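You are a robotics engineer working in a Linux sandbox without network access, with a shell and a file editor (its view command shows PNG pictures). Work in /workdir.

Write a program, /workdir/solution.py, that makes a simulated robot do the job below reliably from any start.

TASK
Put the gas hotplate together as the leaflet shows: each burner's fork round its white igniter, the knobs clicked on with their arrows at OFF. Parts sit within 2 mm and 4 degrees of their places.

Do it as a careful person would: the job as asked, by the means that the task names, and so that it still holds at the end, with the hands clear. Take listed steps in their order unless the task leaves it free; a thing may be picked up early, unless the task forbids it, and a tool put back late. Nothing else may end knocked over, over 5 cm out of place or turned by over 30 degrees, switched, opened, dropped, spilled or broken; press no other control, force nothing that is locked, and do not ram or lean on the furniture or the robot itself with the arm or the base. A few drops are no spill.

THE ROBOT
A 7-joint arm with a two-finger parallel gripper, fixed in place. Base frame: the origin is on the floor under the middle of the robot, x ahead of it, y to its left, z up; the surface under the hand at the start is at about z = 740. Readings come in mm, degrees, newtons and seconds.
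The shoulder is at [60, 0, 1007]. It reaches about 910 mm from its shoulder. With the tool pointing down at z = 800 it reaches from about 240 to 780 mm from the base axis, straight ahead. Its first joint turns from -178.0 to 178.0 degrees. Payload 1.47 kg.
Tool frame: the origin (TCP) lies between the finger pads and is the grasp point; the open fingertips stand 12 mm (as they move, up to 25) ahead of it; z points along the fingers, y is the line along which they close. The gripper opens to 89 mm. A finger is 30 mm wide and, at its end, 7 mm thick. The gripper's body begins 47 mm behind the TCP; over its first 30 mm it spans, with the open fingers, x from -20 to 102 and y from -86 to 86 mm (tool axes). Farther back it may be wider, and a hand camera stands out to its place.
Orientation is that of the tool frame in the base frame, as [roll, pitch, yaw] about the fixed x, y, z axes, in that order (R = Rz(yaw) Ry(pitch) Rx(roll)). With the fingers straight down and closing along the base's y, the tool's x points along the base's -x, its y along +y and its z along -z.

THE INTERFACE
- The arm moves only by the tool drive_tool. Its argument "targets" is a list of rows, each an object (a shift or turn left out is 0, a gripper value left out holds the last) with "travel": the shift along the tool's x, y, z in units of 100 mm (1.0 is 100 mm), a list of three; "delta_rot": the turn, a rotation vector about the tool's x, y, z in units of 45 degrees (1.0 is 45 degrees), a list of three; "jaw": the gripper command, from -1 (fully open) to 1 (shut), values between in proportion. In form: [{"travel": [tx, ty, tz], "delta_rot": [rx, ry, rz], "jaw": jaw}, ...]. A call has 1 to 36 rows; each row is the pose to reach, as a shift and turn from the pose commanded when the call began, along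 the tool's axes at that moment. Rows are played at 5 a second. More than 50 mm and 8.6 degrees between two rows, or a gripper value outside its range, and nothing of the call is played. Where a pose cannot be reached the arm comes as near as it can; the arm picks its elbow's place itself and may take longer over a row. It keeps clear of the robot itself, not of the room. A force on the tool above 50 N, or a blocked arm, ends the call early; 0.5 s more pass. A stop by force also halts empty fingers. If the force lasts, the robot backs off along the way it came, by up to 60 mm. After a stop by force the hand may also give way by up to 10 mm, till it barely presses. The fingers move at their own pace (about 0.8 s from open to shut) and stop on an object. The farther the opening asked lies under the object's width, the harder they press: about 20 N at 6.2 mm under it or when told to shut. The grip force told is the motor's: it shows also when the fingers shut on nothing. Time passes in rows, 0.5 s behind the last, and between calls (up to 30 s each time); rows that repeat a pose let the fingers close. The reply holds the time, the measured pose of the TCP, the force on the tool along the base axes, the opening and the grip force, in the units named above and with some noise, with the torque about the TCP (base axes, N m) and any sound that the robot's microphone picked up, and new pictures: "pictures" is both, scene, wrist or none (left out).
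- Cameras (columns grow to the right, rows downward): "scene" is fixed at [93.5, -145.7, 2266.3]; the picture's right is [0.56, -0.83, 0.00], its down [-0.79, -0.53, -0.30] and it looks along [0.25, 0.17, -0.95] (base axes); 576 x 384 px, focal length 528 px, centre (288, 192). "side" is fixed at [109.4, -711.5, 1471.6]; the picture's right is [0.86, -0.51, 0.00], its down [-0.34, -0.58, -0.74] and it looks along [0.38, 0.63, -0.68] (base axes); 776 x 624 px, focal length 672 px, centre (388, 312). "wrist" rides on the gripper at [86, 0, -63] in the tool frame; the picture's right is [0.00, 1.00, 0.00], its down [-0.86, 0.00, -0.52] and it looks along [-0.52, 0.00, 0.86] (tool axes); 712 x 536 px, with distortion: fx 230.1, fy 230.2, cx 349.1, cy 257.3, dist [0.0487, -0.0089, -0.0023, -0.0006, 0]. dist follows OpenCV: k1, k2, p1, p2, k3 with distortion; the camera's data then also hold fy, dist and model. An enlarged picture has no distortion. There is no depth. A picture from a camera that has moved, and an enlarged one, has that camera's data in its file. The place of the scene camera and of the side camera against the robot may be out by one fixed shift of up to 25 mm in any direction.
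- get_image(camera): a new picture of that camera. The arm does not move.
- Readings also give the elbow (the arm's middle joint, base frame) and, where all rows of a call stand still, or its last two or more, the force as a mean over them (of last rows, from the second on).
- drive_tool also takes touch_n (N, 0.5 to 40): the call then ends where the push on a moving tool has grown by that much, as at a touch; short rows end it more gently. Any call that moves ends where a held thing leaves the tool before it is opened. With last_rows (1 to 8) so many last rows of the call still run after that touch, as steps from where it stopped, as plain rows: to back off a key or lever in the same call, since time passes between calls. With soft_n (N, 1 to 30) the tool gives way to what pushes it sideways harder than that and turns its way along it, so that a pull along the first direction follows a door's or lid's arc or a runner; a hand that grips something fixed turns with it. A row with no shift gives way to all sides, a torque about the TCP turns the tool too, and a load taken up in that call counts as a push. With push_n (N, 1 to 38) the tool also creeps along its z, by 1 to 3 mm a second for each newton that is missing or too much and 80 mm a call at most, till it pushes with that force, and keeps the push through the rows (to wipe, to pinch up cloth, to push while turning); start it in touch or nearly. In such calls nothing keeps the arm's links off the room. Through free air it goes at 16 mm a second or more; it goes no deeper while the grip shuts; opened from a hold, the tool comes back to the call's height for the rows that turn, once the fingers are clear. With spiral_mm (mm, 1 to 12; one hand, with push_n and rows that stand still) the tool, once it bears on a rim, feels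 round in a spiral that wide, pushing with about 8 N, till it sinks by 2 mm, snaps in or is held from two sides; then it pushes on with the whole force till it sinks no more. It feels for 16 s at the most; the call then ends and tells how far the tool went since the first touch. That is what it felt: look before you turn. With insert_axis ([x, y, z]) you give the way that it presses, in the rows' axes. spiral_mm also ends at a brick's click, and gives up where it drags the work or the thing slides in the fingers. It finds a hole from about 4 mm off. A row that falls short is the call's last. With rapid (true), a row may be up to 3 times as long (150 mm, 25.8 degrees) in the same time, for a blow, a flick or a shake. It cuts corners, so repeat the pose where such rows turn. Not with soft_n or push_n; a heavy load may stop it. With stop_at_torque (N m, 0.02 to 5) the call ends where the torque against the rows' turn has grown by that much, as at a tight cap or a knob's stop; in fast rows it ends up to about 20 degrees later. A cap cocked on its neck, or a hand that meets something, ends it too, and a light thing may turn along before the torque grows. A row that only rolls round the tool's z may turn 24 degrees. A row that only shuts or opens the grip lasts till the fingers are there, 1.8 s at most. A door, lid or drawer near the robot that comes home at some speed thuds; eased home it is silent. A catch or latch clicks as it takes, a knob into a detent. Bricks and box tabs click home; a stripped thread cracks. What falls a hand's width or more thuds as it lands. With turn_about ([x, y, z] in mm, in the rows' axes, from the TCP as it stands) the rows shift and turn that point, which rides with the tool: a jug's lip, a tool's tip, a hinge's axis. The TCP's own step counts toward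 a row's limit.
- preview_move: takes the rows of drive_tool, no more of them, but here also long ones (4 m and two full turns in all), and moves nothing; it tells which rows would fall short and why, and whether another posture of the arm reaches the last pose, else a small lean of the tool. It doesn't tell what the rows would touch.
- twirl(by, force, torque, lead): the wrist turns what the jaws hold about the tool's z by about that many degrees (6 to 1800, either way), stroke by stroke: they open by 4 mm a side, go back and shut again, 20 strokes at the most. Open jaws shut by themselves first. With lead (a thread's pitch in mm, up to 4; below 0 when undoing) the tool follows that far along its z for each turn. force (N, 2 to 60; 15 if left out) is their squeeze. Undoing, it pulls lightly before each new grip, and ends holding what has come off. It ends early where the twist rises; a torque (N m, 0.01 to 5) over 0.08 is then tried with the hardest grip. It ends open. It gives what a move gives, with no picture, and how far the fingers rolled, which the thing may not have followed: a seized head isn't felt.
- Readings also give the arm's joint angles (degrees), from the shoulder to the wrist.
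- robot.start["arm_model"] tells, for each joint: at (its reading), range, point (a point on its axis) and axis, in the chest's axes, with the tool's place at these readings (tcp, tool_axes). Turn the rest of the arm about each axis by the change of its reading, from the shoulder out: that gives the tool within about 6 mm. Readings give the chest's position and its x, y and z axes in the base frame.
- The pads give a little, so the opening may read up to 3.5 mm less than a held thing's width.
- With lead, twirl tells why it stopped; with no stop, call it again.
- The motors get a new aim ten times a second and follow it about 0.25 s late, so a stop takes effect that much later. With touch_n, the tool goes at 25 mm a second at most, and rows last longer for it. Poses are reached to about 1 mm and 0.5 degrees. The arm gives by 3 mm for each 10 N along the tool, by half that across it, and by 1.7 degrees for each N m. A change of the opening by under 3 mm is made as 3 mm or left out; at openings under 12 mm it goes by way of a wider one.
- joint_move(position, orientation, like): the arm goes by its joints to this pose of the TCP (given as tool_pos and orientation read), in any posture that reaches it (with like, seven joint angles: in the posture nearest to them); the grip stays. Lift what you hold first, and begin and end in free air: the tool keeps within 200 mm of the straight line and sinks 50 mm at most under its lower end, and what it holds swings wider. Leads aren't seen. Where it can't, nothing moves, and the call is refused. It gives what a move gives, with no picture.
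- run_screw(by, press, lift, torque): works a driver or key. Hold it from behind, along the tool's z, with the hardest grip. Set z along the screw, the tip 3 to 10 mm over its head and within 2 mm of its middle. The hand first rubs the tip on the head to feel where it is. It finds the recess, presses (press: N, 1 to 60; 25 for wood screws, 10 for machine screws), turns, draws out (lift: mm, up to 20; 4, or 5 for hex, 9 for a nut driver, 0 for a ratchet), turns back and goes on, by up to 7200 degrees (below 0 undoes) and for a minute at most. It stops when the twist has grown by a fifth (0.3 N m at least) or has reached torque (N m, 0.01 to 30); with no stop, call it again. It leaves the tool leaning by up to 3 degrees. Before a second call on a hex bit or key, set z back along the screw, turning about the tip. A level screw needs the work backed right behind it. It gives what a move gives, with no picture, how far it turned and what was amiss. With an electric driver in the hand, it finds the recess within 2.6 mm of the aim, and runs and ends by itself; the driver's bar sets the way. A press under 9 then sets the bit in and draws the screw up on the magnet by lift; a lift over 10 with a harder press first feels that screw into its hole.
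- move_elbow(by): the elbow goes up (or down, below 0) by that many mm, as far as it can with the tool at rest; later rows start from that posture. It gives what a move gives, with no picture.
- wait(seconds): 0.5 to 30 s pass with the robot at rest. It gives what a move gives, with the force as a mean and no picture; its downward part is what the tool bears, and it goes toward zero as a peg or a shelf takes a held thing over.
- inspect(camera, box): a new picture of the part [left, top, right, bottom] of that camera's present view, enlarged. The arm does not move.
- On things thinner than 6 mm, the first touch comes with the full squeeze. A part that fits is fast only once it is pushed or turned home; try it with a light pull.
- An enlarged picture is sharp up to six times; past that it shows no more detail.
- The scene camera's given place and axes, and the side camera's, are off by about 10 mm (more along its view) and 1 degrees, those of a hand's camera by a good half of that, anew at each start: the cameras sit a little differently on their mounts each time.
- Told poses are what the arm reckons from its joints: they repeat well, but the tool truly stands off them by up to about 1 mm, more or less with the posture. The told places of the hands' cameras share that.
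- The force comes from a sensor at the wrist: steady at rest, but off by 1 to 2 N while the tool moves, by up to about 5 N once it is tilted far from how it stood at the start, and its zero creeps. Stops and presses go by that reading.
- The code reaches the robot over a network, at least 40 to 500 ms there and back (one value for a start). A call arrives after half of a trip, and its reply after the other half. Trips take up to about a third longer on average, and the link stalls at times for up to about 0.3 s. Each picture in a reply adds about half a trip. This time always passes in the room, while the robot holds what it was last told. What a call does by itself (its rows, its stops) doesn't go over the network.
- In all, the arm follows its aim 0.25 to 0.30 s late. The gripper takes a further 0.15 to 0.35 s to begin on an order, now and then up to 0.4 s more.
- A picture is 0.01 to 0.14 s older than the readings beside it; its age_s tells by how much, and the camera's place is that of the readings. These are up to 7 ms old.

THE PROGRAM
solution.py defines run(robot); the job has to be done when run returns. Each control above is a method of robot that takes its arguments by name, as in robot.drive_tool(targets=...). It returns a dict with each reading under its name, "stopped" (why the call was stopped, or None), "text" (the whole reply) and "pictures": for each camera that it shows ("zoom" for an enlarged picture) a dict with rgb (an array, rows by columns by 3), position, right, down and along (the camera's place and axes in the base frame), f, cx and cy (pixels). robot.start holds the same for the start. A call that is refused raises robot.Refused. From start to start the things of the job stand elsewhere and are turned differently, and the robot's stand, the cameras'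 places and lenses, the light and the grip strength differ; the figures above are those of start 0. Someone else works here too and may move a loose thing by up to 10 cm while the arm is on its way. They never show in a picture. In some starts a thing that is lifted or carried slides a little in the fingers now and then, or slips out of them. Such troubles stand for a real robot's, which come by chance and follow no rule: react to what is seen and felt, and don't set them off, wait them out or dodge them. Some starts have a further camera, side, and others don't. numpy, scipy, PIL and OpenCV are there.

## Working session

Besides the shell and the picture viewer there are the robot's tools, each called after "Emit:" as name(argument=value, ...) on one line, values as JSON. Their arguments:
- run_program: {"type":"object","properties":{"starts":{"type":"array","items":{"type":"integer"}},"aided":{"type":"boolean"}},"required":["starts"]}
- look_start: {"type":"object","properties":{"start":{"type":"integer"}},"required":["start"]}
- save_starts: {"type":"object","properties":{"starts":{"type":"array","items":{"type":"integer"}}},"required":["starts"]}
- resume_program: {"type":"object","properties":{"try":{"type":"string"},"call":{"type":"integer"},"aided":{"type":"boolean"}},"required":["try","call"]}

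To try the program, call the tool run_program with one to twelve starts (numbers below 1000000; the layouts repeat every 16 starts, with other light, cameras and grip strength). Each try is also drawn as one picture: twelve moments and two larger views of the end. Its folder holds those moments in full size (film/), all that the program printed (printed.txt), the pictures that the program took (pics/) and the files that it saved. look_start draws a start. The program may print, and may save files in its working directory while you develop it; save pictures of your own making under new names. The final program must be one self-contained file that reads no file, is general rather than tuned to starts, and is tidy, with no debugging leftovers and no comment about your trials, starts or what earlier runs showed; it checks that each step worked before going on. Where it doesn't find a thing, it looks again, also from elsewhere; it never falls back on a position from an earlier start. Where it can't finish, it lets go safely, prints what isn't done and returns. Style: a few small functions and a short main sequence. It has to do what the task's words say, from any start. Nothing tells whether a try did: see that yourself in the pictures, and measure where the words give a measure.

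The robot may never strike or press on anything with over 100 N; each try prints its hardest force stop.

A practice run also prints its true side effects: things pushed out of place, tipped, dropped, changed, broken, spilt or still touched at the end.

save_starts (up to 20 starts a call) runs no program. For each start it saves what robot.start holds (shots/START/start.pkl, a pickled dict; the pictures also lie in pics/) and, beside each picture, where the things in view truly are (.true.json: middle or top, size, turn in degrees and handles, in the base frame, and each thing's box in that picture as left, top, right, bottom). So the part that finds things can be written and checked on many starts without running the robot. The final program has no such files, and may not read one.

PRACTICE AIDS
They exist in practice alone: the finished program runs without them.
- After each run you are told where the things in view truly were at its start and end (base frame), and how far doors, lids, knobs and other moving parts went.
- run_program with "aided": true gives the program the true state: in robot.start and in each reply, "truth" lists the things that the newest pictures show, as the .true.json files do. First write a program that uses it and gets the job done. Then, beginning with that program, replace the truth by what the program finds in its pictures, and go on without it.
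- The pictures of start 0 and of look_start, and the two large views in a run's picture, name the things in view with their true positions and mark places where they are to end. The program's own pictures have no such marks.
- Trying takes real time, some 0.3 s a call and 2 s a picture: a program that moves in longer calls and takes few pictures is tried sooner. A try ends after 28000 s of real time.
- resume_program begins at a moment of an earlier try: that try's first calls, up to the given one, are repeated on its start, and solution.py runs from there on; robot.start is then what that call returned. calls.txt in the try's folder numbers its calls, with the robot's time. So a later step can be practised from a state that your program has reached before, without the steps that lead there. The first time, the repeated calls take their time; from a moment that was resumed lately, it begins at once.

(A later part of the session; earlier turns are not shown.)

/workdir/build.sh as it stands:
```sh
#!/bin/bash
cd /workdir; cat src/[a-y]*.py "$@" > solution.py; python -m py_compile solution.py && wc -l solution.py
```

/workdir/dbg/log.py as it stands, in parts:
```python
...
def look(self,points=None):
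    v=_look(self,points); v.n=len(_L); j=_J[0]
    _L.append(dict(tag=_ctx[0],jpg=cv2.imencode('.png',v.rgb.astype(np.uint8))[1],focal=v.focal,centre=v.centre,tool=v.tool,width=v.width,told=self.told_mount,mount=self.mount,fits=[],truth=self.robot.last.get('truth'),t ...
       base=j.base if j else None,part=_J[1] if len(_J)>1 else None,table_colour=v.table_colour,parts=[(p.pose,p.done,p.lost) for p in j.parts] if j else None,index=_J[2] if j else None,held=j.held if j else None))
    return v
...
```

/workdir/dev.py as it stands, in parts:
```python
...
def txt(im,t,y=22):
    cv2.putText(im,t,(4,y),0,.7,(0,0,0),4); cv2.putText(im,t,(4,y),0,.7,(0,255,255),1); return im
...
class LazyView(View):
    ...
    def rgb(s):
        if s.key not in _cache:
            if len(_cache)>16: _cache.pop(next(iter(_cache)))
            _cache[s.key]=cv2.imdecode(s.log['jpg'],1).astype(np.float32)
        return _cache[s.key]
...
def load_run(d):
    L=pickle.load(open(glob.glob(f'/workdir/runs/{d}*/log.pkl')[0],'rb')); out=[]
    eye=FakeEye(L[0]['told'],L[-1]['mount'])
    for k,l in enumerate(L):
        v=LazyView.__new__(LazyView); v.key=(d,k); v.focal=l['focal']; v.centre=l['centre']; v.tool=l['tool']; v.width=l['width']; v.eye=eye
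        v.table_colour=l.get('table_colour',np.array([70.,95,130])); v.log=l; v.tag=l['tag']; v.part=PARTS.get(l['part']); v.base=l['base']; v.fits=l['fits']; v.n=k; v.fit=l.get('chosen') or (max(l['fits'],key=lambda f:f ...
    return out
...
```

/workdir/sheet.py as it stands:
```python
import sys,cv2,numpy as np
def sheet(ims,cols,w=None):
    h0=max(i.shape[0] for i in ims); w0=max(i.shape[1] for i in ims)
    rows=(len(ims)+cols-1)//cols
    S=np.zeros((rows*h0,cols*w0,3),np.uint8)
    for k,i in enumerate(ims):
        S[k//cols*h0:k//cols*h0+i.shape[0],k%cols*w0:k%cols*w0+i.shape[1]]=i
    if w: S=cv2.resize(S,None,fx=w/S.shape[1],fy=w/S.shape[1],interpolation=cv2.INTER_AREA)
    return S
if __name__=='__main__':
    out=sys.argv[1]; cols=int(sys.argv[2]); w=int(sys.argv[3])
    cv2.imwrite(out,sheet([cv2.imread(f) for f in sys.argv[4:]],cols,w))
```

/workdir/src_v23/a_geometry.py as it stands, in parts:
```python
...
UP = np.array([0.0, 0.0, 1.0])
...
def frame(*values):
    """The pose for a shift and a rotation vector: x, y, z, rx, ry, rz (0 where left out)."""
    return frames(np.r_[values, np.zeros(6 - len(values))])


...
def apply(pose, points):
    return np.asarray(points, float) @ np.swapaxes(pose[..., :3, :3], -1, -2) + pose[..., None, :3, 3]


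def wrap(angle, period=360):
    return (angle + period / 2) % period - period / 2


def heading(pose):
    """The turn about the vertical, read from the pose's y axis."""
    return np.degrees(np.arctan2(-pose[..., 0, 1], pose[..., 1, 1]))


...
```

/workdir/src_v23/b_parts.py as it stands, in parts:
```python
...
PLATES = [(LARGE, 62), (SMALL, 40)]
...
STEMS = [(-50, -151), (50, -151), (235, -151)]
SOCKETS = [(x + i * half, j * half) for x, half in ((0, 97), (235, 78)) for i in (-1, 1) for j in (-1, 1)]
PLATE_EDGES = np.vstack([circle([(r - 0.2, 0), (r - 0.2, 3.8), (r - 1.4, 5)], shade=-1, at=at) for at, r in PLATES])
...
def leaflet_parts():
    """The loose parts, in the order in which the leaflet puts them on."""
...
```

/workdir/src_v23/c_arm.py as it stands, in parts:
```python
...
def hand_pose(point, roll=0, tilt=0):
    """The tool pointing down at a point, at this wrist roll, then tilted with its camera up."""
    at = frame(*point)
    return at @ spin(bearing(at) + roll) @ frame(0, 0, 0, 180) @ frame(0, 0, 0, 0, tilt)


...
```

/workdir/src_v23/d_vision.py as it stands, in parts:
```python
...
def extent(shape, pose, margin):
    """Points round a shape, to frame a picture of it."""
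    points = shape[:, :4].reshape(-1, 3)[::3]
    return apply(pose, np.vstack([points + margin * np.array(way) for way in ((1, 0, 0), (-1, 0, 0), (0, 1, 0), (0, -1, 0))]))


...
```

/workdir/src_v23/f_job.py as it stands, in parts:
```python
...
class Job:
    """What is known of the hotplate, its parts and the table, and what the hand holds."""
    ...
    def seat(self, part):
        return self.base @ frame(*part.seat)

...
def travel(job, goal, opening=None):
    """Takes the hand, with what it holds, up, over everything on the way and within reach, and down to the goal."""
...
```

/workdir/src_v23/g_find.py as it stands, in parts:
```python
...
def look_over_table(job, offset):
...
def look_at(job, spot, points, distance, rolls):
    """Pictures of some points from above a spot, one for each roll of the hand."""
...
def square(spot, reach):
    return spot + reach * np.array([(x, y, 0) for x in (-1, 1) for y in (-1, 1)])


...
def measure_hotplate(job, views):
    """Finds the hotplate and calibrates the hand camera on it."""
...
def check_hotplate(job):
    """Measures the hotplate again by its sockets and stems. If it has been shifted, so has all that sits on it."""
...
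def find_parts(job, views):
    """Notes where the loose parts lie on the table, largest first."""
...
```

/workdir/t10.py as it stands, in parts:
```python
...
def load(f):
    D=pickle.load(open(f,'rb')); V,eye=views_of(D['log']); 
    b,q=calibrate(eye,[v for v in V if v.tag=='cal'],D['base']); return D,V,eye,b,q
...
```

```bash
cd /workdir; grep -vE "^   \. " runs/030_start238/log.txt | sed -E 's/ +/ /g' | grep -E "^base|hotplate|==|seated|REVIEW|review|!!|put_on|down|REFOUND|ASIDE" | cut -c1-170
```

```text
base [459.6 179.7 799.4 0.1 0.1 -89.7] [ 5.8 -9.3 -4.2 -0.7 -0.4 0.3]
== large drip ring
 down [ 1.1 -0.2 0.1 -0. -0. 0.1]
 fit put_on #14 q0.67 s2 d[ 0.3 0.1 0.3 -0.1 -0.2 -0. ] ERR [ 1.9 -0.4 -0.2] tilt 0/0 [459.9 179.6 799.8]
 seated True [ 0.3 0.1 0.3 -0.1 -0.2 0. ]
== small drip ring
 down [ 1. -1.6 0.5 -0.3 -0. -0.2]
 fit put_on #18 q0.63 s2 d[ 1.4 -0.7 0.4 -0.4 0. 0. ] ERR [ 0.6 -0.2 -0.6] tilt 0/0 [462.6 -55.2 799.4]
 fit put_on #21 q0.58 s2 d[ 0.8 -0. 0.2 -0.5 -0.1 0. ] ERR [-0.3 0.1 -0.8] tilt 0/0 [461.8 -54.9 799.2]
 seated True [ 0.8 -0. 0.2 -0.5 -0.1 0. ]
== large burner body
!! travel the arm did not get to its goal: stopped in row 5: the held thing left the tool; the commanded pose is now the measured one
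 hotplate [460.7 179.9 799.4 0.1 0.1 -89.6] [('0.63', array([-0.1, 1.2, 0.1])), ('0.63', array([-0.1, 1.2, 0.1]))]
 REFOUND #39 [732.4 236.5 739.4] ERR [ 0.5 -1. -1. ] tilt 0/0 yaw -1.3
 fit review large drip ring #40 q0.66 s2 d[-2.9 -1. 0.1 0.1 -0.6 -0. ] ERR [-0.1 0.3 -0.1] tilt 1/0 [458. 180.3 799.9]
 fit review large drip ring #43 q0.55 s2 d[-2.9 -0.8 -2. 0.3 1.2 0. ] ERR [ 0.2 0.4 -2.2] tilt 1/0 [458.1 180.5 797.8]
 fit review small drip ring #44 q0.72 s2 d[-1.2 0.2 0.6 0.3 -0.7 0. ] ERR [-0.1 -0.1 -0.3] tilt 1/0 [462. -55.1 799.7]
 REVIEW open: ['large drip ring', 'large burner body']
== large drip ring
 fit put_on #46 q0.70 s2 d[-1.4 -2. -0.5 -0.4 0.1 -0. ] ERR [-0.4 -1.1 -1.1] tilt 0/0 [458.5 178.9 798.9]
 fit put_on #49 q0.52 s2 d[-1.3 -0.9 -1.3 0.9 -0.4 -0. ] ERR [ 0.1 -0.3 -1.9] tilt 1/0 [459.2 179.8 798.1]
 seated False [-1.3 -0.9 -0. 0.9 -0.4 -0. ]
 fit put_on #51 q0.67 s2 d[-0.3 -0.2 0.4 -0.1 -0.2 -0. ] ERR [ 1.4 -1.1 -0.2] tilt 0/0 [460.4 179.9 799.8]
 seated True [-0.3 -0.2 0.4 -0.1 -0.2 0. ]
== large burner body
 down [ 0.4 -2.4 0.6 0.6 -0.3 -1.2]
 fit put_on #54 q0.91 s2 d[ 0. -2.4 1. 0.2 -0.1 0.2] ERR [ 0.2 -0.2 -0.5] tilt 0/0 yaw -0.4 [458.3 179.8 805.9]
 fit put_on #57 q0.76 s2 d[ 0.1 -2.3 1.2 0.3 0.1 -0.1] ERR [ 0.2 -0.4 -0.3] tilt 0/0 yaw -0.7 [458.4 179.7 806.1]
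 seated False [ 0.1 -2.3 1.2 0.3 0.1 -0.1]
 fit put_on #59 q0.87 s2 d[ 0.1 -2.1 0.9 -0.2 -0.2 0.7] ERR [-0.4 -0.4 -0.5] tilt 0/0 yaw 1.1 [458.6 179.7 805.9]
 fit put_on #62 q0.72 s2 d[-0.2 -2. 1.3 0.1 -0. -0.9] ERR [-0.3 0.1 -0.2] tilt 0/0 yaw -0.5 [458.8 180.1 806.2]
 seated False [-0.2 -2. 1.3 0.1 -0. -0.9]
 fit put_on #64 q0.82 s2 d[ 0.1 -2.3 0.8 -0.2 0. -0.1] ERR [-0.5 -0.3 -0.6] tilt 0/0 yaw -0.7 [458.5 179.8 805.7]
 fit put_on #67 q0.79 s2 d[-0.3 -1.8 1.1 -0. 0. -0.3] ERR [-0.1 0.2 -0.3] tilt 0/0 yaw -0.9 [458.9 180.2 806.1]
 seated True [-0.3 -1.8 1.1 -0. 0. -0.3]
== small burner body
 down [ 0.5 0. 1.6 -0.1 0.1 0.2]
 fit put_on #71 q0.79 s2 d[ 0.4 -0.2 1. 0. -0.1 1.1] ERR [-0.8 -0.7 -1.1] tilt 0/0 yaw 0.5 [462.2 -55.5 805.4]
 seated True [ 0.4 -0.2 1. 0. -0.1 1.1]
== inner flame crown
 down [ 0.1 -1.2 -0.9 0.5 -0.3 0.1]
 fit put_on #74 q0.79 s2 d[-0.1 -0.9 0.3 -0.2 -0. 0. ] ERR [-0.1 -0.4 -0.2] tilt 0/0 [459.9 179.6 825.3]
 seated True [-0.1 -0.9 0.3 -0.2 -0. 0. ]
== large flame ring
 down [ 0.2 -0.2 1.5 -0. 0.1 -0.1]
 fit put_on #77 q0.55 s2 d[-0.5 -0.9 0.5 0.4 2. 0. ] ERR [ 0.7 -2.1 -0.1] tilt 2/0 [460.4 178.9 825.4]
 seated True [-0.5 -0.9 0.5 0.4 2. 0. ]
== small flame ring
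 down [-0.8 -0.1 -0.8 -0.2 0. -0. ]
 fit put_on #80 q0.76 s2 d[-0.1 0.2 -0.5 -0.4 -0.4 -0. ] ERR [-0.8 0.1 -1.5] tilt 0/0 [462.3 -54.9 824. ]
 seated True [-0.1 0.2 -0. -0.4 -0.4 0. ]
== inner burner disc
 down [-0. 0.8 3.7 0.2 -0. 0.1]
 fit put_on #83 q0.90 s2 d[-1.2 -1.3 -0.7 0.1 -0.1 0. ] ERR [-0.1 -0.4 -0.7] tilt 0/0 [459. 179.6 839.3]
 fit put_on #86 q0.74 s2 d[-1.2 -1.5 -0.9 0.3 -0. -0. ] ERR [-0.1 -0.6 -1. ] tilt 0/0 [458.9 179.4 839. ]
 seated False [-1.2 -1.5 -0. 0.3 -0. -0. ]
 fit put_on #88 q0.93 s2 d[ 0.1 -0.8 -0.9 0. -0. 0. ] ERR [ 0.3 -0.9 -0.9] tilt 0/0 [460.3 179.2 839.1]
 seated True [ 0.1 -0.8 0. 0. -0. -0. ]
== black ring cap
 down [ 0. 0.4 1.5 -0. -0.2 0.3]
 fit put_on #91 q0.68 s2 d[-0.2 1.1 -0.9 -0. 0.3 0. ] ERR [ 0.1 -0.3 -0.9] tilt 0/0 [460. 180.7 835.1]
 fit put_on #94 q0.71 s2 d[ 0.2 1.1 -1.2 -0.1 0.1 0. ] ERR [ 0.3 -0.1 -1.3] tilt 0/0 [460.3 180.9 834.7]
 seated True [ 0.2 1.1 -0. -0.1 0.1 -0. ]
== small burner disc
 down [ 0.4 -1.2 -0.8 0.1 0.1 -0.3]
 fit put_on #97 q0.84 s2 d[ 1.1 -0.1 -0.3 -0. -0. 0. ] ERR [-0.8 -0.4 -0.9] tilt 0/0 [463.2 -54.4 835.1]
 fit put_on #100 q0.74 s2 d[ 1.7 0.2 -0.5 -0. -0.3 0. ] ERR [-0.7 0.2 -1.1] tilt 0/0 [463.3 -53.8 834.9]
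 seated False [ 1.7 0.2 -0. -0. -0.3 0. ]
 fit put_on #102 q0.78 s2 d[ 0. 0.8 -0.7 0.2 0.1 0. ] ERR [-0.2 -0.7 -1.3] tilt 0/0 [461.8 -54.7 834.7]
 seated True [ 0. 0.8 -0. 0.2 0.1 0. ]
 fit review large drip ring #103 q0.63 s2 d[-1.5 -0.1 0. 0. -0.2 -0. ] ERR [ 0. -0.4 -0.1] tilt 0/0 [459.1 180.6 799.9]
 fit review large drip ring #106 q0.59 s2 d[-1.8 -0.2 0. -0.1 -0.4 0. ] ERR [-0.3 -0.4 -0.1] tilt 0/0 [458.7 180.6 799.9]
 fit review inner burner disc #107 q0.93 s2 d[-0.1 -0.6 -1.1 -0.1 0.1 0. ] ERR [-0.2 -0.2 -1.2] tilt 0/0 [459.8 178.8 838.8]
 fit review inner burner disc #110 q0.63 s2 d[-0.2 -0.5 -0.7 0.2 0.2 0. ] ERR [-0.1 -0.1 -0.8] tilt 0/0 [459.9 178.9 839.2]
 fit review black ring cap #111 q0.79 s2 d[ 0.1 -0.3 -1. 0.1 -0.4 0. ] ERR [ 0.6 -0.4 -1.1] tilt 0/0 [460.6 180.7 834.9]
 fit review small drip ring #112 q0.66 s2 d[ 0. -0. -0.3 0.2 0.2 0. ] ERR [-0. -0.2 -0.6] tilt 1/0 [462. -55.1 799.4]
 fit review small burner disc #113 q0.89 s2 d[ 0. -0.2 -0.8 -0.2 -0.1 -0. ] ERR [-0. -0.8 -1.3] tilt 0/0 [462. -54.7 834.7]
 REVIEW open: ['large drip ring']
== large drip ring
 fit put_on #115 q0.52 s2 d[-1.6 -1.4 0.8 0.2 0.2 0. ] ERR [-0.3 -0.6 0.3] tilt 0/0 [458.6 179.5 800.3]
 fit put_on #118 q0.46 s2 d[-1.4 -0.6 -1.7 0.3 1. 0. ] ERR [ 0.2 -0.1 -2.2] tilt 1/0 [459.2 180. 797.8]
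 seated True [-1.4 -0.6 -0. 0.3 1. 0. ]
 fit review large drip ring #119 q0.65 s2 d[ 0.4 -0.1 0.5 -0.3 -1.5 -0. ] ERR [ 0.5 -0.2 -0.1] tilt 0/0 [459.5 179.7 799.9]
 fit review large drip ring #122 q0.56 s6 d[ 0.1 -0.5 -0.1 -0.6 -1.3 0. ] ERR [-0. -0.4 -0.7] tilt 0/0 [459. 179.6 799.3]
 fit review inner burner disc #123 q0.93 s2 d[-0.2 -0.2 -1. -0.4 0. 0. ] ERR [-0.4 -0.1 -1. ] tilt 0/0 [459.5 178.9 839. ]
 fit review inner burner disc #126 q0.63 s2 d[-0. 0.2 -0.7 0.3 0.3 -0. ] ERR [-0. -0. -0.8] tilt 1/0 [460. 179.1 839.2]
 fit review black ring cap #127 q0.77 s2 d[ 0. 0.1 -1. 0. 0.1 -0. ] ERR [ 0.5 -0.2 -1. ] tilt 0/0 [460.5 180.8 835. ]
 fit review small drip ring #128 q0.66 s2 d[ 0.2 0.1 0.2 0.1 -0.1 0. ] ERR [ 0.1 0. -0.4] tilt 1/0 [462.2 -54.9 799.6]
 fit review small burner disc #129 q0.90 s2 d[ 0.3 0.1 -0.7 -0. -0. 0. ] ERR [ 0.1 -0.5 -1.2] tilt 0/0 [462.1 -54.5 834.8]
 REVIEW open: []
== large grate
 down [ 0.3 -0.3 2.6 -0.3 -0.3 0.1]
 fit put_on #136 q0.81 s2 d[-1.7 0.5 0.3 0. 0.2 -0.1] ERR [ 0.2 0.3 -0.4] tilt 0/0 yaw -0.7 [459.1 180.4 799.8]
 fit put_on #139 q0.79 s2 d[-1.8 0.3 -0.1 -0. 0.1 -0.1] ERR [ 0. 0.1 -0.9] tilt 0/0 yaw -0.7 [459. 180.2 799.3]
 seated False [-1.8 0.3 -0. -0. 0.1 -0.1]
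 fit put_on #141 q0.69 s2 d[-1.4 0.5 0.3 -0. 0.2 -0.2] ERR [-0.6 0.3 -0.4] tilt 0/0 yaw -0.8 [459.3 180.4 799.8]
 fit put_on #144 q0.76 s2 d[-1.1 0.1 -0. 0. 0.1 -0.2] ERR [-0.3 -0.1 -0.8] tilt 0/0 yaw -0.8 [459.6 180. 799.4]
 seated True [-1.1 0.1 -0. 0. 0.1 -0.2]
== small grate
 down [ 0. -0.3 0. -0.3 -0.1 -0. ]
 fit put_on #148 q0.71 s2 d[-0.2 0.4 0.4 0.1 0. -0.1] ERR [ 0.1 -0.4 -0.9] tilt 0/0 yaw -0.7 [462. -55.3 799.3]
 seated True [-0.2 0.4 0.4 0.1 0. -0.1]
== red gas knob
 down [ 1.6 -2.7 1.9 0.1 -0.9 0.2]
 fit put_on #152 q0.91 s2 d[ 1.4 -2.6 -0.5 -0.4 0.3 -0. ] ERR [-0.1 0.3 -1.3] tilt 1/0 yaw -0.6 [306.8 227.4 802.1]
 fit put_on #155 q0.87 s2 d[ 1.3 -2.4 -0.4 0.3 0.2 -0.1] ERR [-0.1 0.4 -1.2] tilt 0/0 yaw -0.7 [307. 227.5 802.2]
 seated True [ 1.3 -2.4 0. 0.3 0.2 -0.1]
== red gas knob
 down [ 1.5 -0.8 1.8 -0.3 -0.1 0.1]
 fit put_on #161 q0.89 s2 d[ 1.2 -1.5 0.3 0.2 0.1 0. ] ERR [ 0.5 0.5 -0.7] tilt 0/0 yaw -0.6 [308.5 127.6 802.7]
 fit put_on #164 q0.90 s2 d[ 1. -2. -0.5 0.4 0.1 0.1] ERR [-0. 0.7 -1.5] tilt 0/0 yaw -0.5 [308. 127.8 801.9]
 seated True [ 1. -2. 0. 0.4 0.1 0.1]
== red gas knob
 down [ 1.9 0.3 1.9 -0.1 0.3 0.4]
 fit put_on #168 q0.87 s2 d[1. 0.3 0.6 0.1 0. 0.2] ERR [-0.2 0.7 -0.8] tilt 0/0 yaw -0.4 [311.8 -57.2 802.6]
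 fit put_on #171 q0.88 s2 d[ 0.6 0.3 -0.2 0.4 0. -0. ] ERR [-0.4 1.2 -1.6] tilt 0/0 yaw -0.6 [311.7 -56.8 801.8]
 seated True [ 0.6 0.3 0. 0.4 0. -0. ]
 fit review red gas knob #172 q0.89 s2 d[ 0.1 -0.1 0. -0.2 -0.2 -0. ] ERR [-0.2 0.4 -0.7] tilt 0/0 yaw -0.7 [306.9 227.5 802.7]
 fit review red gas knob #175 q0.79 s2 d[ 0.3 -0.6 -0.6 -0.4 -0.2 -0.2] ERR [-0.6 0.2 -1.4] tilt 0/0 yaw -0.9 [306.4 227.2 802. ]
 fit review red gas knob #176 q0.90 s2 d[ 0.1 0.2 0.1 -0.2 0. 0. ] ERR [ 0.2 0.6 -0.9] tilt 0/0 yaw -0.5 [308.3 127.7 802.5]
 fit review red gas knob #179 q0.86 s2 d[ 0.1 0.1 -0.3 -0.3 -0.1 -0.1] ERR [ 0.1 0.7 -1.3] tilt 0/0 yaw -0.7 [308.1 127.7 802.1]
 fit review red gas knob #180 q0.94 s2 d[ 0.5 -0.1 0.4 -0.1 0. 0.4] ERR [-0.4 0.7 -1. ] tilt 0/0 yaw -0.2 [311.6 -57.3 802.4]
 fit review large drip ring #181 q0.56 s2 d[ 0.3 0.2 -0. 0.1 0.1 0. ] ERR [ 0.4 -0.4 -0.6] tilt 0/0 [459.4 179.6 799.4]
 fit review large drip ring #184 q0.51 s2 d[-0. -0.2 -0.3 0.1 0. 0. ] ERR [-0.1 -0.5 -0.8] tilt 0/0 [458.9 179.4 799.2]
 fit review inner burner disc #185 q0.93 s2 d[ 0.2 -0.2 -1.1 -0.5 -0.1 0. ] ERR [-0. -0.3 -1.1] tilt 0/0 [459.9 178.8 838.9]
 fit review inner burner disc #188 q0.76 s2 d[-0.2 -0.3 -1.2 -0.6 -0.2 0. ] ERR [-0.3 -0. -1.2] tilt 0/0 [459.6 179. 838.8]
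 fit review black ring cap #189 q0.69 s2 d[-0.2 -0.2 -0.8 0.2 0. 0. ] ERR [ 0.4 -0.5 -0.9] tilt 0/0 [460.4 180.5 835.1]
 fit review large grate #190 q0.83 s2 d[-0. -0.4 -0.2 -0.1 -0. 0. ] ERR [-0.4 -0.5 -0.9] tilt 0/0 yaw -0.8 [459.6 179.6 799.3]
 fit review large grate #193 q0.71 s2 d[-0.2 -0.1 -0.3 -0. 0. 0. ] ERR [-0.5 -0.2 -1. ] tilt 0/0 yaw -0.8 [459.4 179.9 799.2]
 fit review small drip ring #194 q0.59 s2 d[-0. -0. -0.1 0.1 0.1 -0. ] ERR [ 0.1 0. -0.5] tilt 1/0 [462.2 -54.9 799.5]
 fit review small burner disc #195 q0.87 s2 d[-0.2 -0. -0.9 -0.1 -0. -0. ] ERR [-0.1 -0.7 -1.4] tilt 0/0 [462. -54.6 834.6]
 fit review small grate #196 q0.84 s2 d[-0.2 0.3 -0.2 -0. -0. -0. ] ERR [-0.2 -0.6 -1. ] tilt 0/0 yaw -0.7 [461.8 -55.5 799.2]
 REVIEW open: ['red gas knob']
== red gas knob
 fit put_on #198 q0.90 s2 d[ 1.9 -2.4 0.3 0.2 0.1 0.1] ERR [-0. -0.2 -0.5] tilt 0/0 yaw -0.5 [307. 226.9 802.9]
 fit put_on #201 q0.86 s2 d[ 1.4 -2.8 -0.7 -0. 0.1 -0. ] ERR [-0.5 0.3 -1.4] tilt 0/0 yaw -0.6 [306.5 227.4 802. ]
 seated False [ 1.4 -2.8 0. -0. 0.1 -0. ]
 fit put_on #203 q0.91 s2 d[ 1.7 -2.3 0.3 0.2 0.1 -0. ] ERR [-0. -0. -0.5] tilt 0/0 yaw -0.6 [307. 227. 802.9]
 fit put_on #206 q0.89 s2 d[ 1.3 -2.6 -0.3 0.3 0.1 -0. ] ERR [-0.3 0.4 -1.1] tilt 0/0 yaw -0.6 [306.7 227.4 802.3]
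 seated True [ 1.3 -2.6 0. 0.3 0.1 -0. ]
 fit review red gas knob #207 q0.90 s2 d[ 0.2 0.1 0.2 -0.1 -0.1 -0.3] ERR [-0.2 0.2 -0.6] tilt 0/0 yaw -0.8 [306.9 227.2 802.8]
 fit review red gas knob #210 q0.89 s2 d[ 0.1 0. -0.7 -0.1 -0.1 -0.2] ERR [-0.3 0.3 -1.5] tilt 0/0 yaw -0.8 [306.8 227.3 801.9]
 fit review red gas knob #211 q0.91 s2 d[0.1 0.1 0.2 0.1 0.1 0.1] ERR [ 0.2 0.6 -0.7] tilt 0/0 yaw -0.6 [308.2 127.6 802.7]
 fit review red gas knob #214 q0.86 s2 d[-0.2 0.1 -0.5 -0. 0.1 -0. ] ERR [ 0.2 0.8 -1.5] tilt 0/0 yaw -0.7 [308.2 127.9 801.9]
 fit review red gas knob #215 q0.93 s2 d[-0.1 0. 0.2 -0. 0. 0.1] ERR [-0.4 0.8 -0.8] tilt 0/0 yaw -0.1 [311.6 -57.1 802.6]
 fit review large drip ring #216 q0.57 s2 d[0.6 0.4 0. 0.1 0.2 0. ] ERR [ 0.6 -0.5 -0.5] tilt 0/0 [459.6 179.5 799.5]
 fit review large drip ring #219 q0.51 s2 d[ 0. 0.4 -0.5 -0.2 0.2 -0. ] ERR [ 0.2 -0.2 -1.1] tilt 0/0 [459.2 179.8 798.9]
 fit review inner burner disc #220 q0.92 s2 d[ 0.3 -0. -1.1 -0.3 -0. 0. ] ERR [-0.1 -0.2 -1.1] tilt 0/0 [459.8 178.8 838.9]
 fit review inner burner disc #223 q0.71 s2 d[ 0.4 0.2 -0.6 0.3 0. 0. ] ERR [ 0.1 -0.1 -0.7] tilt 1/0 [460.1 178.9 839.3]
 fit review black ring cap #224 q0.68 s2 d[ 0.2 0.3 -0.9 -0. 0. -0. ] ERR [ 0.5 -0.1 -0.9] tilt 0/0 [460.5 180.9 835.1]
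 fit review black ring cap #227 q0.55 s2 d[ 0.3 0.4 -1. -0.5 0. -0. ] ERR [ 0.4 0. -1.1] tilt 0/0 [460.4 181. 834.9]
 fit review large grate #228 q0.83 s2 d[ 0.3 -0.1 -0. -0. -0. 0. ] ERR [-0.3 -0.3 -0.8] tilt 0/0 yaw -0.8 [459.7 179.8 799.4]
 fit review small drip ring #229 q0.56 s2 d[-0. 0. 0.2 -0.2 0. -0. ] ERR [ 0.1 0.1 -0.3] tilt 1/0 [462.1 -54.9 799.7]
 fit review small burner disc #230 q0.86 s2 d[ 0. -0.2 -0.8 0. 0.1 -0. ] ERR [ 0.1 -0.8 -1.4] tilt 0/0 [462.1 -54.8 834.6]
 fit review small grate #231 q0.83 s2 d[-0.3 0.2 -0. -0. -0. 0. ] ERR [-0.4 -0.9 -1.1] tilt 0/0 yaw -0.7 [461.6 -55.8 799.1]
 REVIEW open: []
```

```bash
cd /workdir; cat dev.py; cat > t48.py <<'E'
# true hotplate pose from knobs + middle; seat errors of the program; final errors of parts
from dev import *
from scipy.optimize import least_squares
MID=(110,-27.4)
def true_base(T,guess):
    hp=[t for t in T if 'hotplate' in t['name']][0]; kn=[t for t in T if 'knob' in t['name'] and abs(t['centre'][2]-817)<1.5]
    src=[MID]; dst=[hp['centre'][:2]]
    for t in kn:
        l=apply(inv(guess),[t['centre']])[0,:2]; s=min(STEMS,key=lambda s:norm(l-s))
        if norm(l-s)<6: src.append(s); dst.append(t['centre'][:2])
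    if len(src)<4: return None
    src=np.c_[src,np.zeros(len(src))]
    f=lambda v:(apply(frame(v[0],v[1],800,0,0,v[2]),src)[:,:2]-dst).ravel()
    r=least_squares(f,[*guess[:2,3],heading(guess)]); return frame(r.x[0],r.x[1],800,0,0,r.x[2])
def last_truth(V):
    return max((v.log['truth'] for v in V[-8:] if v.log['truth']),key=len)
if __name__=='__main__':
  for d in sorted(sum([glob.glob(f'runs/{r}_*') for r in sys.argv[1:]],[])):
    L=pickle.load(open(d+'/log.pkl','rb')); T=max((l['truth'] for l in L[-10:][::-1] if l['truth']),key=len)
    b0=[l['base'] for l in L if l['base'] is not None][0]; b1=L[-1]['base']
    tb=true_base(T,b1)
    if tb is None: print(d,'no knobs'); continue
    def err(b): return (apply(inv(tb)@b,[(0,0,0),(235,0,0)])[:,:2]-[(0,0),(235,0)])
    E=[]
    for t in T:
        if 'hotplate' in t['name'] or 'knob' in t['name']: continue
        l=apply(inv(tb),[t['centre']])[0,:2]+(0,6.05*('body' in t['name'])); l-=(235*(l[0]>117),0); E.append((norm(l),t['name']))
    E.sort(reverse=True)
    print(d[5:],'yaw %5.2f'%wrap(heading(b0)-heading(tb)),err(b0).ravel().round(1),*(['->',err(b1).ravel().round(1)] if not np.allclose(b0,b1) else []),' worst',', '.join('%.1f %s'%e for e in E[:2]))
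E
python t48.py 021 022 023 025 030
```

```text
import glob,json,pickle,cv2,numpy as np,types,sys
from sheet import sheet
S=types.ModuleType('S'); sys.modules['S']=S
exec(''.join(open(f).read() for f in sorted(glob.glob('/workdir/src/[a-y]*.py'))),S.__dict__)
globals().update({k:v for k,v in S.__dict__.items() if not k.startswith('__')})
class FakeArm: width=88.7
class FakeEye:
    def __init__(s,told,mount=None): s.told_mount=told; s.mount=told if mount is None else mount; s.arm=FakeArm()
def eye_of(start):
    a=FakeArm(); S.Arm.note(a,start); return FakeEye(inv(a.pose)@told_pose(start['pictures']['wrist']))
def overlay(v,shape,pose,im=None,col=(0,255,0),gamma=1):
    if im is None: im=np.ascontiguousarray((255*(v.rgb[...,::-1]/255)**gamma).astype(np.uint8))
    P,n,f=v.edges(shape,pose); ok=v.shows(P)&f
    for u in v.pixels(P)[ok]: cv2.circle(im,(int(round(u[0]*16)),int(round(u[1]*16))),18,col,-1,cv2.LINE_AA,4)
    return im
def txt(im,t,y=22):
    cv2.putText(im,t,(4,y),0,.7,(0,0,0),4); cv2.putText(im,t,(4,y),0,.7,(0,255,255),1); return im
np.set_printoptions(precision=2,suppress=True,linewidth=170)
PARTS={p.name:p for p in leaflet_parts()}
class LazyView(View):
    @property
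    def rgb(s):
        if s.key not in _cache:
            if len(_cache)>16: _cache.pop(next(iter(_cache)))
            _cache[s.key]=cv2.imdecode(s.log['jpg'],1).astype(np.float32)
        return _cache[s.key]
_cache={}
import functools
@functools.lru_cache(2)
def load_run(d):
    L=pickle.load(open(glob.glob(f'/workdir/runs/{d}*/log.pkl')[0],'rb')); out=[]
    eye=FakeEye(L[0]['told'],L[-1]['mount'])
    for k,l in enumerate(L):
        v=LazyView.__new__(LazyView); v.key=(d,k); v.focal=l['focal']; v.centre=l['centre']; v.tool=l['tool']; v.width=l['width']; v.eye=eye
        v.table_colour=l.get('table_colour',np.array([70.,95,130])); v.log=l; v.tag=l['tag']; v.part=PARTS.get(l['part']); v.base=l['base']; v.fits=l['fits']; v.n=k; v.fit=l.get('chosen') or (max(l['fits'],key=lambda f:f['q']) if l['fits'] else None); out.append(v)
    return out
def show(V,ids,cols=4,w=2000,gamma=.8,out='v/a.png'):
    ims=[]
    for k in ids:
        v=V[k]; im=np.ascontiguousarray((255*(v.rgb[...,::-1]/255)**gamma).astype(np.uint8))
        if v.fit:
            sh=S.FITTING_EDGES if v.fit['n']==len(S.FITTING_EDGES) else v.part.shape if v.part is not None else None
            if sh is not None: overlay(v,sh,v.fit['pose'],im)
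        ims.append(txt(im,'%d %s %s'%(k,v.tag,'%.2f'%v.fit['q'] if v.fit else '')))
    cv2.imwrite(out,sheet(ims,cols,w))

def fake_job(v):
    j=Job.__new__(Job); j.parts=leaflet_parts(); j.base=v.base; j.floor=v.base[2,3]-DECK; j.leaflet=np.zeros(MAP.shape[:2]); j.table=np.ones(MAP.shape[:2],np.uint8); j.load=None; j.eye=v.eye; j.random=np.random.default_rng(0)
    for p,(pose,done,lost) in zip(j.parts,v.log.get('parts') or []): p.pose,p.done,p.lost=pose,done,lost
    return j
def true_of(v,name,near):
    t=[t for t in v.log['truth'] or [] if t['name']==name]
    return min(t,key=lambda t:norm(near[:2]-t['centre'][:2])) if t else None
021_start200 yaw  0.11 [-0.   0.  -0.   0.5]  worst 329.3 large grate, 306.3 black ring cap
021_start201 yaw  0.13 [ 0.5 -1.1  0.5 -0.6]  worst 1.5 inner burner disc, 1.4 black ring cap
021_start202 yaw -0.03 [-0.6 -0.1 -0.6 -0.3]  worst 1.5 black ring cap, 1.5 inner burner disc
021_start203 yaw -0.04 [-0.2 -0.4 -0.2 -0.5]  worst 1.5 small drip ring, 1.0 inner burner disc
021_start204 yaw -0.03 [ 0.2 -0.   0.2 -0.1]  worst 1.3 inner burner disc, 1.0 small burner disc
021_start205 yaw -0.09 [0.1 0.5 0.1 0.2]  worst 1.6 large grate, 1.4 inner burner disc
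021_start206 yaw  0.15 [0.  0.6 0.  1.2]  worst 1.2 small grate, 1.2 small flame ring
021_start207 yaw -0.09 [-0.6  0.4 -0.6  0.1]  worst 1.3 small burner body, 1.3 large grate
021_start208 yaw -0.12 [ 0.2  0.1  0.2 -0.4]  worst 1.3 large drip ring, 1.1 large grate
021_start209 yaw -0.02 [ 0.1 -0.1  0.1 -0.1]  worst 1.3 large grate, 1.2 inner burner disc
021_start210 yaw  0.21 [ 0.  -0.6  0.   0.3]  worst 2.0 small flame ring, 2.0 small burner disc
021_start211 yaw  0.20 [-0.9 -0.3 -0.9  0.5]  worst 1.2 large flame ring, 1.2 black ring cap
022_start212 yaw  0.03 [ 0.6 -0.5  0.6 -0.4]  worst 1.5 inner burner disc, 0.7 large burner body
022_start213 yaw  0.05 [-0.2  0.6 -0.2  0.8]  worst 2.7 small burner disc, 2.1 small grate
022_start214 yaw  0.22 [-0.2 -0.8 -0.2  0.1]  worst 1.5 black ring cap, 1.2 small grate
022_start215 yaw -0.05 [-0.8  0.6 -0.8  0.4] -> [-0.4  0.9 -0.4  1.1]  worst 1.2 small grate, 1.2 small burner disc
022_start216 yaw  0.27 [-0.1 -1.3 -0.1 -0.2]  worst 2.1 small burner disc, 1.4 small flame ring
022_start217 yaw -0.01 [-0.   0.7 -0.   0.7]  worst 1.5 inner flame crown, 1.5 inner burner disc
022_start218 yaw  0.09 [ 0.7 -0.1  0.7  0.3]  worst 1.5 inner burner disc, 1.2 small drip ring
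022_start219 yaw -0.09 [-0.2  0.2 -0.2 -0.2]  worst 1.3 large grate, 1.0 large flame ring
022_start220 yaw -0.01 [ 0.2 -0.2  0.2 -0.2]  worst 0.6 large grate, 0.6 inner burner disc
022_start221 yaw -0.07 [ 0.7 -0.1  0.7 -0.4]  worst 1.4 inner burner disc, 1.0 small flame ring
022_start222 yaw -0.10 [ 0.1  0.1  0.1 -0.3]  worst 1.2 inner burner disc, 1.0 large flame ring
022_start223 yaw  0.05 [-0.3  0.3 -0.3  0.4]  worst 2.1 small burner disc, 1.3 large grate
023_start224 yaw -0.22 [ 0.1  0.7  0.1 -0.2]  worst 1.4 small grate, 1.4 small flame ring
023_start225 yaw -0.08 [-0.7 -0.4 -0.7 -0.7]  worst 2.0 large grate, 1.4 small burner disc
023_start226 yaw  0.10 [ 0.1 -1.1  0.1 -0.6]  worst 2.0 inner burner disc, 1.9 black ring cap
023_start227 yaw  0.08 [ 0.  -0.3  0.   0. ]  worst 1.1 large grate, 1.1 small flame ring
023_start228 yaw  0.14 [-0.1 -0.2 -0.1  0.3]  worst 1.5 inner burner disc, 1.1 small flame ring
023_start229 yaw -0.17 [-0.1 -0.7 -0.1 -1.4] -> [-0.3 -0.9 -0.3 -0.8]  worst 1.8 inner burner disc, 1.7 inner flame crown
023_start230 yaw -0.07 [-0.1  0.2 -0.1 -0.1]  worst 2.1 inner burner disc, 1.3 small drip ring
023_start231 yaw  0.15 [-0.4 -0.2 -0.4  0.4]  worst 1.6 small drip ring, 1.5 large grate
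025_start210 yaw  0.26 [ 0.  -0.6  0.   0.4]  worst 2.0 small grate, 1.6 small drip ring
025_start215 yaw -0.06 [-0.8  0.6 -0.8  0.3] -> [0.  1.2 0.  1.1]  worst 2.3 black ring cap, 1.5 large flame ring
runs/025_start221 no knobs
025_start229 yaw -0.20 [-0.2 -0.6 -0.2 -1.4]  worst 1.8 large grate, 1.2 small flame ring
runs/025_start232 no knobs
025_start233 yaw -0.06 [-0.2  0.1 -0.2 -0.1]  worst 1.6 small burner disc, 1.5 large grate
025_start234 yaw  0.12 [ 0.8 -0.2  0.8  0.3]  worst 1.4 black ring cap, 1.2 small grate
025_start235 yaw  0.21 [ 1.1 -0.5  1.1  0.4]  worst 1.5 small flame ring, 1.2 small burner body
025_start236 yaw -0.10 [ 0.  -0.1  0.  -0.5]  worst 0.7 small drip ring, 0.6 large grate
025_start237 yaw -0.04 [-0.2  0.2 -0.2  0.1]  worst 1.3 large drip ring, 1.0 small drip ring
030_start215 yaw -0.05 [-0.8  0.6 -0.8  0.4]  worst 1.1 large grate, 1.1 large flame ring
030_start221 yaw -0.10 [ 0.6 -0.1  0.6 -0.5]  worst 1.0 small drip ring, 1.0 small burner disc
030_start232 yaw  0.23 [-0.4 -0.1 -0.4  0.9]  worst 1.6 small burner disc, 1.5 small burner body
030_start234 yaw  0.14 [ 0.8 -0.3  0.8  0.3]  worst 1.2 small drip ring, 1.0 large grate
030_start235 yaw  0.16 [ 1.2 -0.6  1.2  0. ]  worst 1.1 large grate, 1.1 large flame ring
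030_start238 yaw -0.67 [-0.1  1.1 -0.1 -1.7] -> [-0.3  2.2 -0.3 -0.3]  worst 2.0 large flame ring, 2.0 black ring cap
030_start239 yaw -0.03 [-0.6 -0.3 -0.6 -0.4]  worst 2.2 inner burner disc, 1.4 large burner body
030_start240 yaw -0.02 [-0.1  0.1 -0.1  0.1]  worst 1.3 large drip ring, 1.1 inner flame crown
030_start241 yaw  0.04 [-0.6 -0.2 -0.6 -0.1]  worst 1.5 small burner body, 1.3 black ring cap
030_start242 yaw  0.17 [-0.2  0.1 -0.2  0.8]  worst 1.2 small burner body, 1.1 inner flame crown
```

```bash
cd /workdir; cat > t49.py <<'E'
# belief error (part relative to seat) against truth, last review
from t48 import *
R=[]
for d in sorted(sum([glob.glob(f'runs/{r}_*') for r in sys.argv[1:]],[])):
    L=pickle.load(open(d+'/log.pkl','rb')); T=max((l['truth'] for l in L[-10:][::-1] if l['truth']),key=len)
    b1=L[-1]['base']; tb=true_base(T,b1)
    if tb is None or '021_start200' in d: continue
    row=[];bel=[]
    for p,(pose,done,lost) in zip(leaflet_parts(),L[-1]['parts']):
        t=[t for t in T if t['name']==p.name]
        if 'knob' in p.name or not t: row.append((np.nan,)*2); bel.append((np.nan,)*2); continue
        l=apply(inv(tb),[t[0]['centre']])[0,:2]+(0,6.05*('body' in p.name))-p.seat[:2]
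        m=(inv(b1)@pose)[:2,3]-p.seat[:2]
        row.append(m-l); bel.append(m)
    R.append((d,np.array(row),np.array(bel)))
pickle.dump(R,open('t49.pkl','wb'))
A=np.array([r[1] for r in R]); Bl=np.array([r[2] for r in R]); names=[p.name for p in leaflet_parts()]
for k,n in enumerate(names[:12]): print('%-20s'%n,'meas-true mean',np.nanmean(A[:,k],0),'sd',np.nanstd(A[:,k],0),' belief mean',np.nanmean(Bl[:,k],0),'rms %.2f'%np.sqrt(np.nanmean((Bl[:,k]**2).sum(-1))),'true rms %.2f'%np.sqrt(np.nanmean(((Bl-A)[:,k]**2).sum(-1))))
for nm,ids in(('large',[0,7,8,10]),('small',[1,9,11])):
    m=np.nanmean(A[:,ids],1); print(nm,'systematic sd',m.std(0),'scatter',np.nanstd(A[:,ids]-m[:,None],axis=(0,1))*np.sqrt(len(ids)/(len(ids)-1)),'largest',np.sort(norm(m,axis=1))[-8:])
E
python t49.py 021 022 023 025 030
```

```text
large drip ring      meas-true mean [-0.1  0. ] sd [0.48 0.55]  belief mean [ 0.03 -0.02] rms 0.69 true rms 0.79
small drip ring      meas-true mean [0.17 0.  ] sd [0.33 0.55]  belief mean [-0.16  0.04] rms 0.64 true rms 0.88
large burner body    meas-true mean [ 0.28 -0.24] sd [0.5  0.64]  belief mean [ 0.08 -0.02] rms 0.56 true rms 0.66
small burner body    meas-true mean [ 0.33 -0.4 ] sd [0.58 0.53]  belief mean [ 0.12 -0.01] rms 0.58 true rms 0.77
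inner flame crown    meas-true mean [ 0.16 -0.16] sd [0.66 0.77]  belief mean [-0.01  0.24] rms 0.70 true rms 0.85
large flame ring     meas-true mean [0.23 0.19] sd [0.54 0.63]  belief mean [-0.08  0.24] rms 0.59 true rms 0.85
small flame ring     meas-true mean [ 0.24 -0.18] sd [0.49 0.59]  belief mean [0.07 0.29] rms 0.64 true rms 0.95
inner burner disc    meas-true mean [ 0.44 -0.06] sd [0.43 0.62]  belief mean [0.25 0.23] rms 1.04 true rms 1.16
black ring cap       meas-true mean [0.21 0.15] sd [0.45 0.66]  belief mean [-0.09  0.21] rms 0.77 true rms 1.04
small burner disc    meas-true mean [ 0.28 -0.29] sd [0.35 0.52]  belief mean [0.06 0.2 ] rms 0.74 true rms 1.06
large grate          meas-true mean [0.26 0.  ] sd [0.41 0.64]  belief mean [-0.13  0.3 ] rms 0.78 true rms 1.05
small grate          meas-true mean [ 0.25 -0.15] sd [0.4 0.5]  belief mean [0.18 0.4 ] rms 0.74 true rms 0.96
large systematic sd [0.36 0.55] scatter [0.38 0.33] largest [0.94 0.98 1.03 1.04 1.05 1.1  1.12 2.12]
small systematic sd [0.27 0.45] scatter [0.31 0.36] largest [0.85 0.87 0.93 0.95 0.96 0.97 0.99 1.12]
```

```bash
cd /workdir; python - <<'E'
from dev import *
V=load_run('030_start238')
ids=[k for k,v in enumerate(V) if v.tag=='check_hotplate']; print(ids)
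ims=[V[k].rgb[...,::-1].astype(np.uint8) for k in ids]
cv2.imwrite('v/a.png',sheet([txt(np.ascontiguousarray(i),str(k)) for i,k in zip(ims,ids)],5,1800))
E
```

```text
[24, 25, 26, 27, 28, 29, 30, 31, 32, 33, 34, 35, 36]
```

View /workdir/v/a.png

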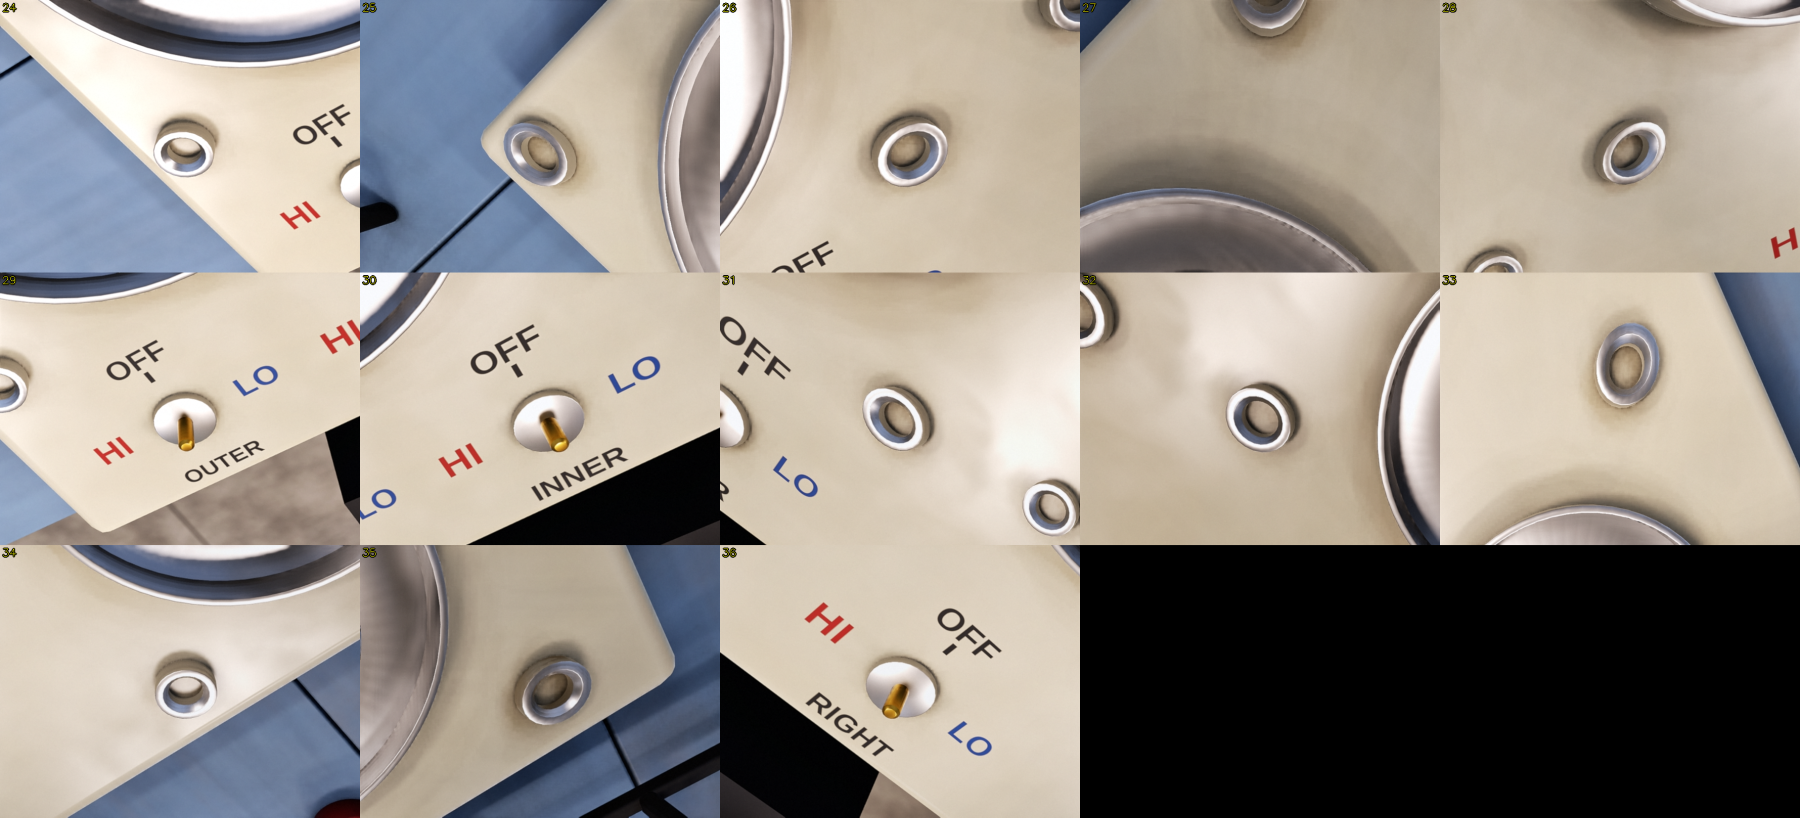

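```bash
cd /workdir; cat > dbg/calib.py <<'E'


def _run(robot):
    job = Job(robot); _J[:] = [job, None, None]
    _ctx[0] = 'wide'
    views = look_over_table(job, 0)
    measure_hotplate(job, views)
    find_parts(job, views)
    base = job.base
    for k, (at, r) in enumerate(PLATES):
        spot = apply(base, [(*at, 0)])[0]
        for roll, tilt, height in ((0, 32, 160), (-110, 0, 140), (-55, -20, 150), (0, 0, 130), (55, -20, 150), (110, 20, 150))[::1 - 2 * k]:
            travel(job, hand_pose(spot + height * UP, roll, tilt))
            _ctx[0] = 'both%d' % k; job.eye.look(extent(PLATE_EDGES, base, 15))
        _ctx[0] = 'x'
        look_at(job, spot + 40 * UP, square(spot, r + 12), 130, [0]); _L[-1]['tag'] = 'plate%d' % k
        _ctx[0] = 'socket%d' % k
        for s in apply(base, np.insert(SOCKETS[4 * k:4 * k + 4], 2, 0, axis=1)): job.eye.look(square(s, 30))
        _ctx[0] = 'four%d' % k; job.eye.look(np.vstack([square(s, 20) for s in apply(base, np.insert(SOCKETS[4 * k:4 * k + 4], 2, 0, axis=1))]))
    _ctx[0] = ''
    check_hotplate(job)
    print('ok')
E
./build.sh dbg/log.py dbg/calib.py
```

```text
1637 solution.py
```

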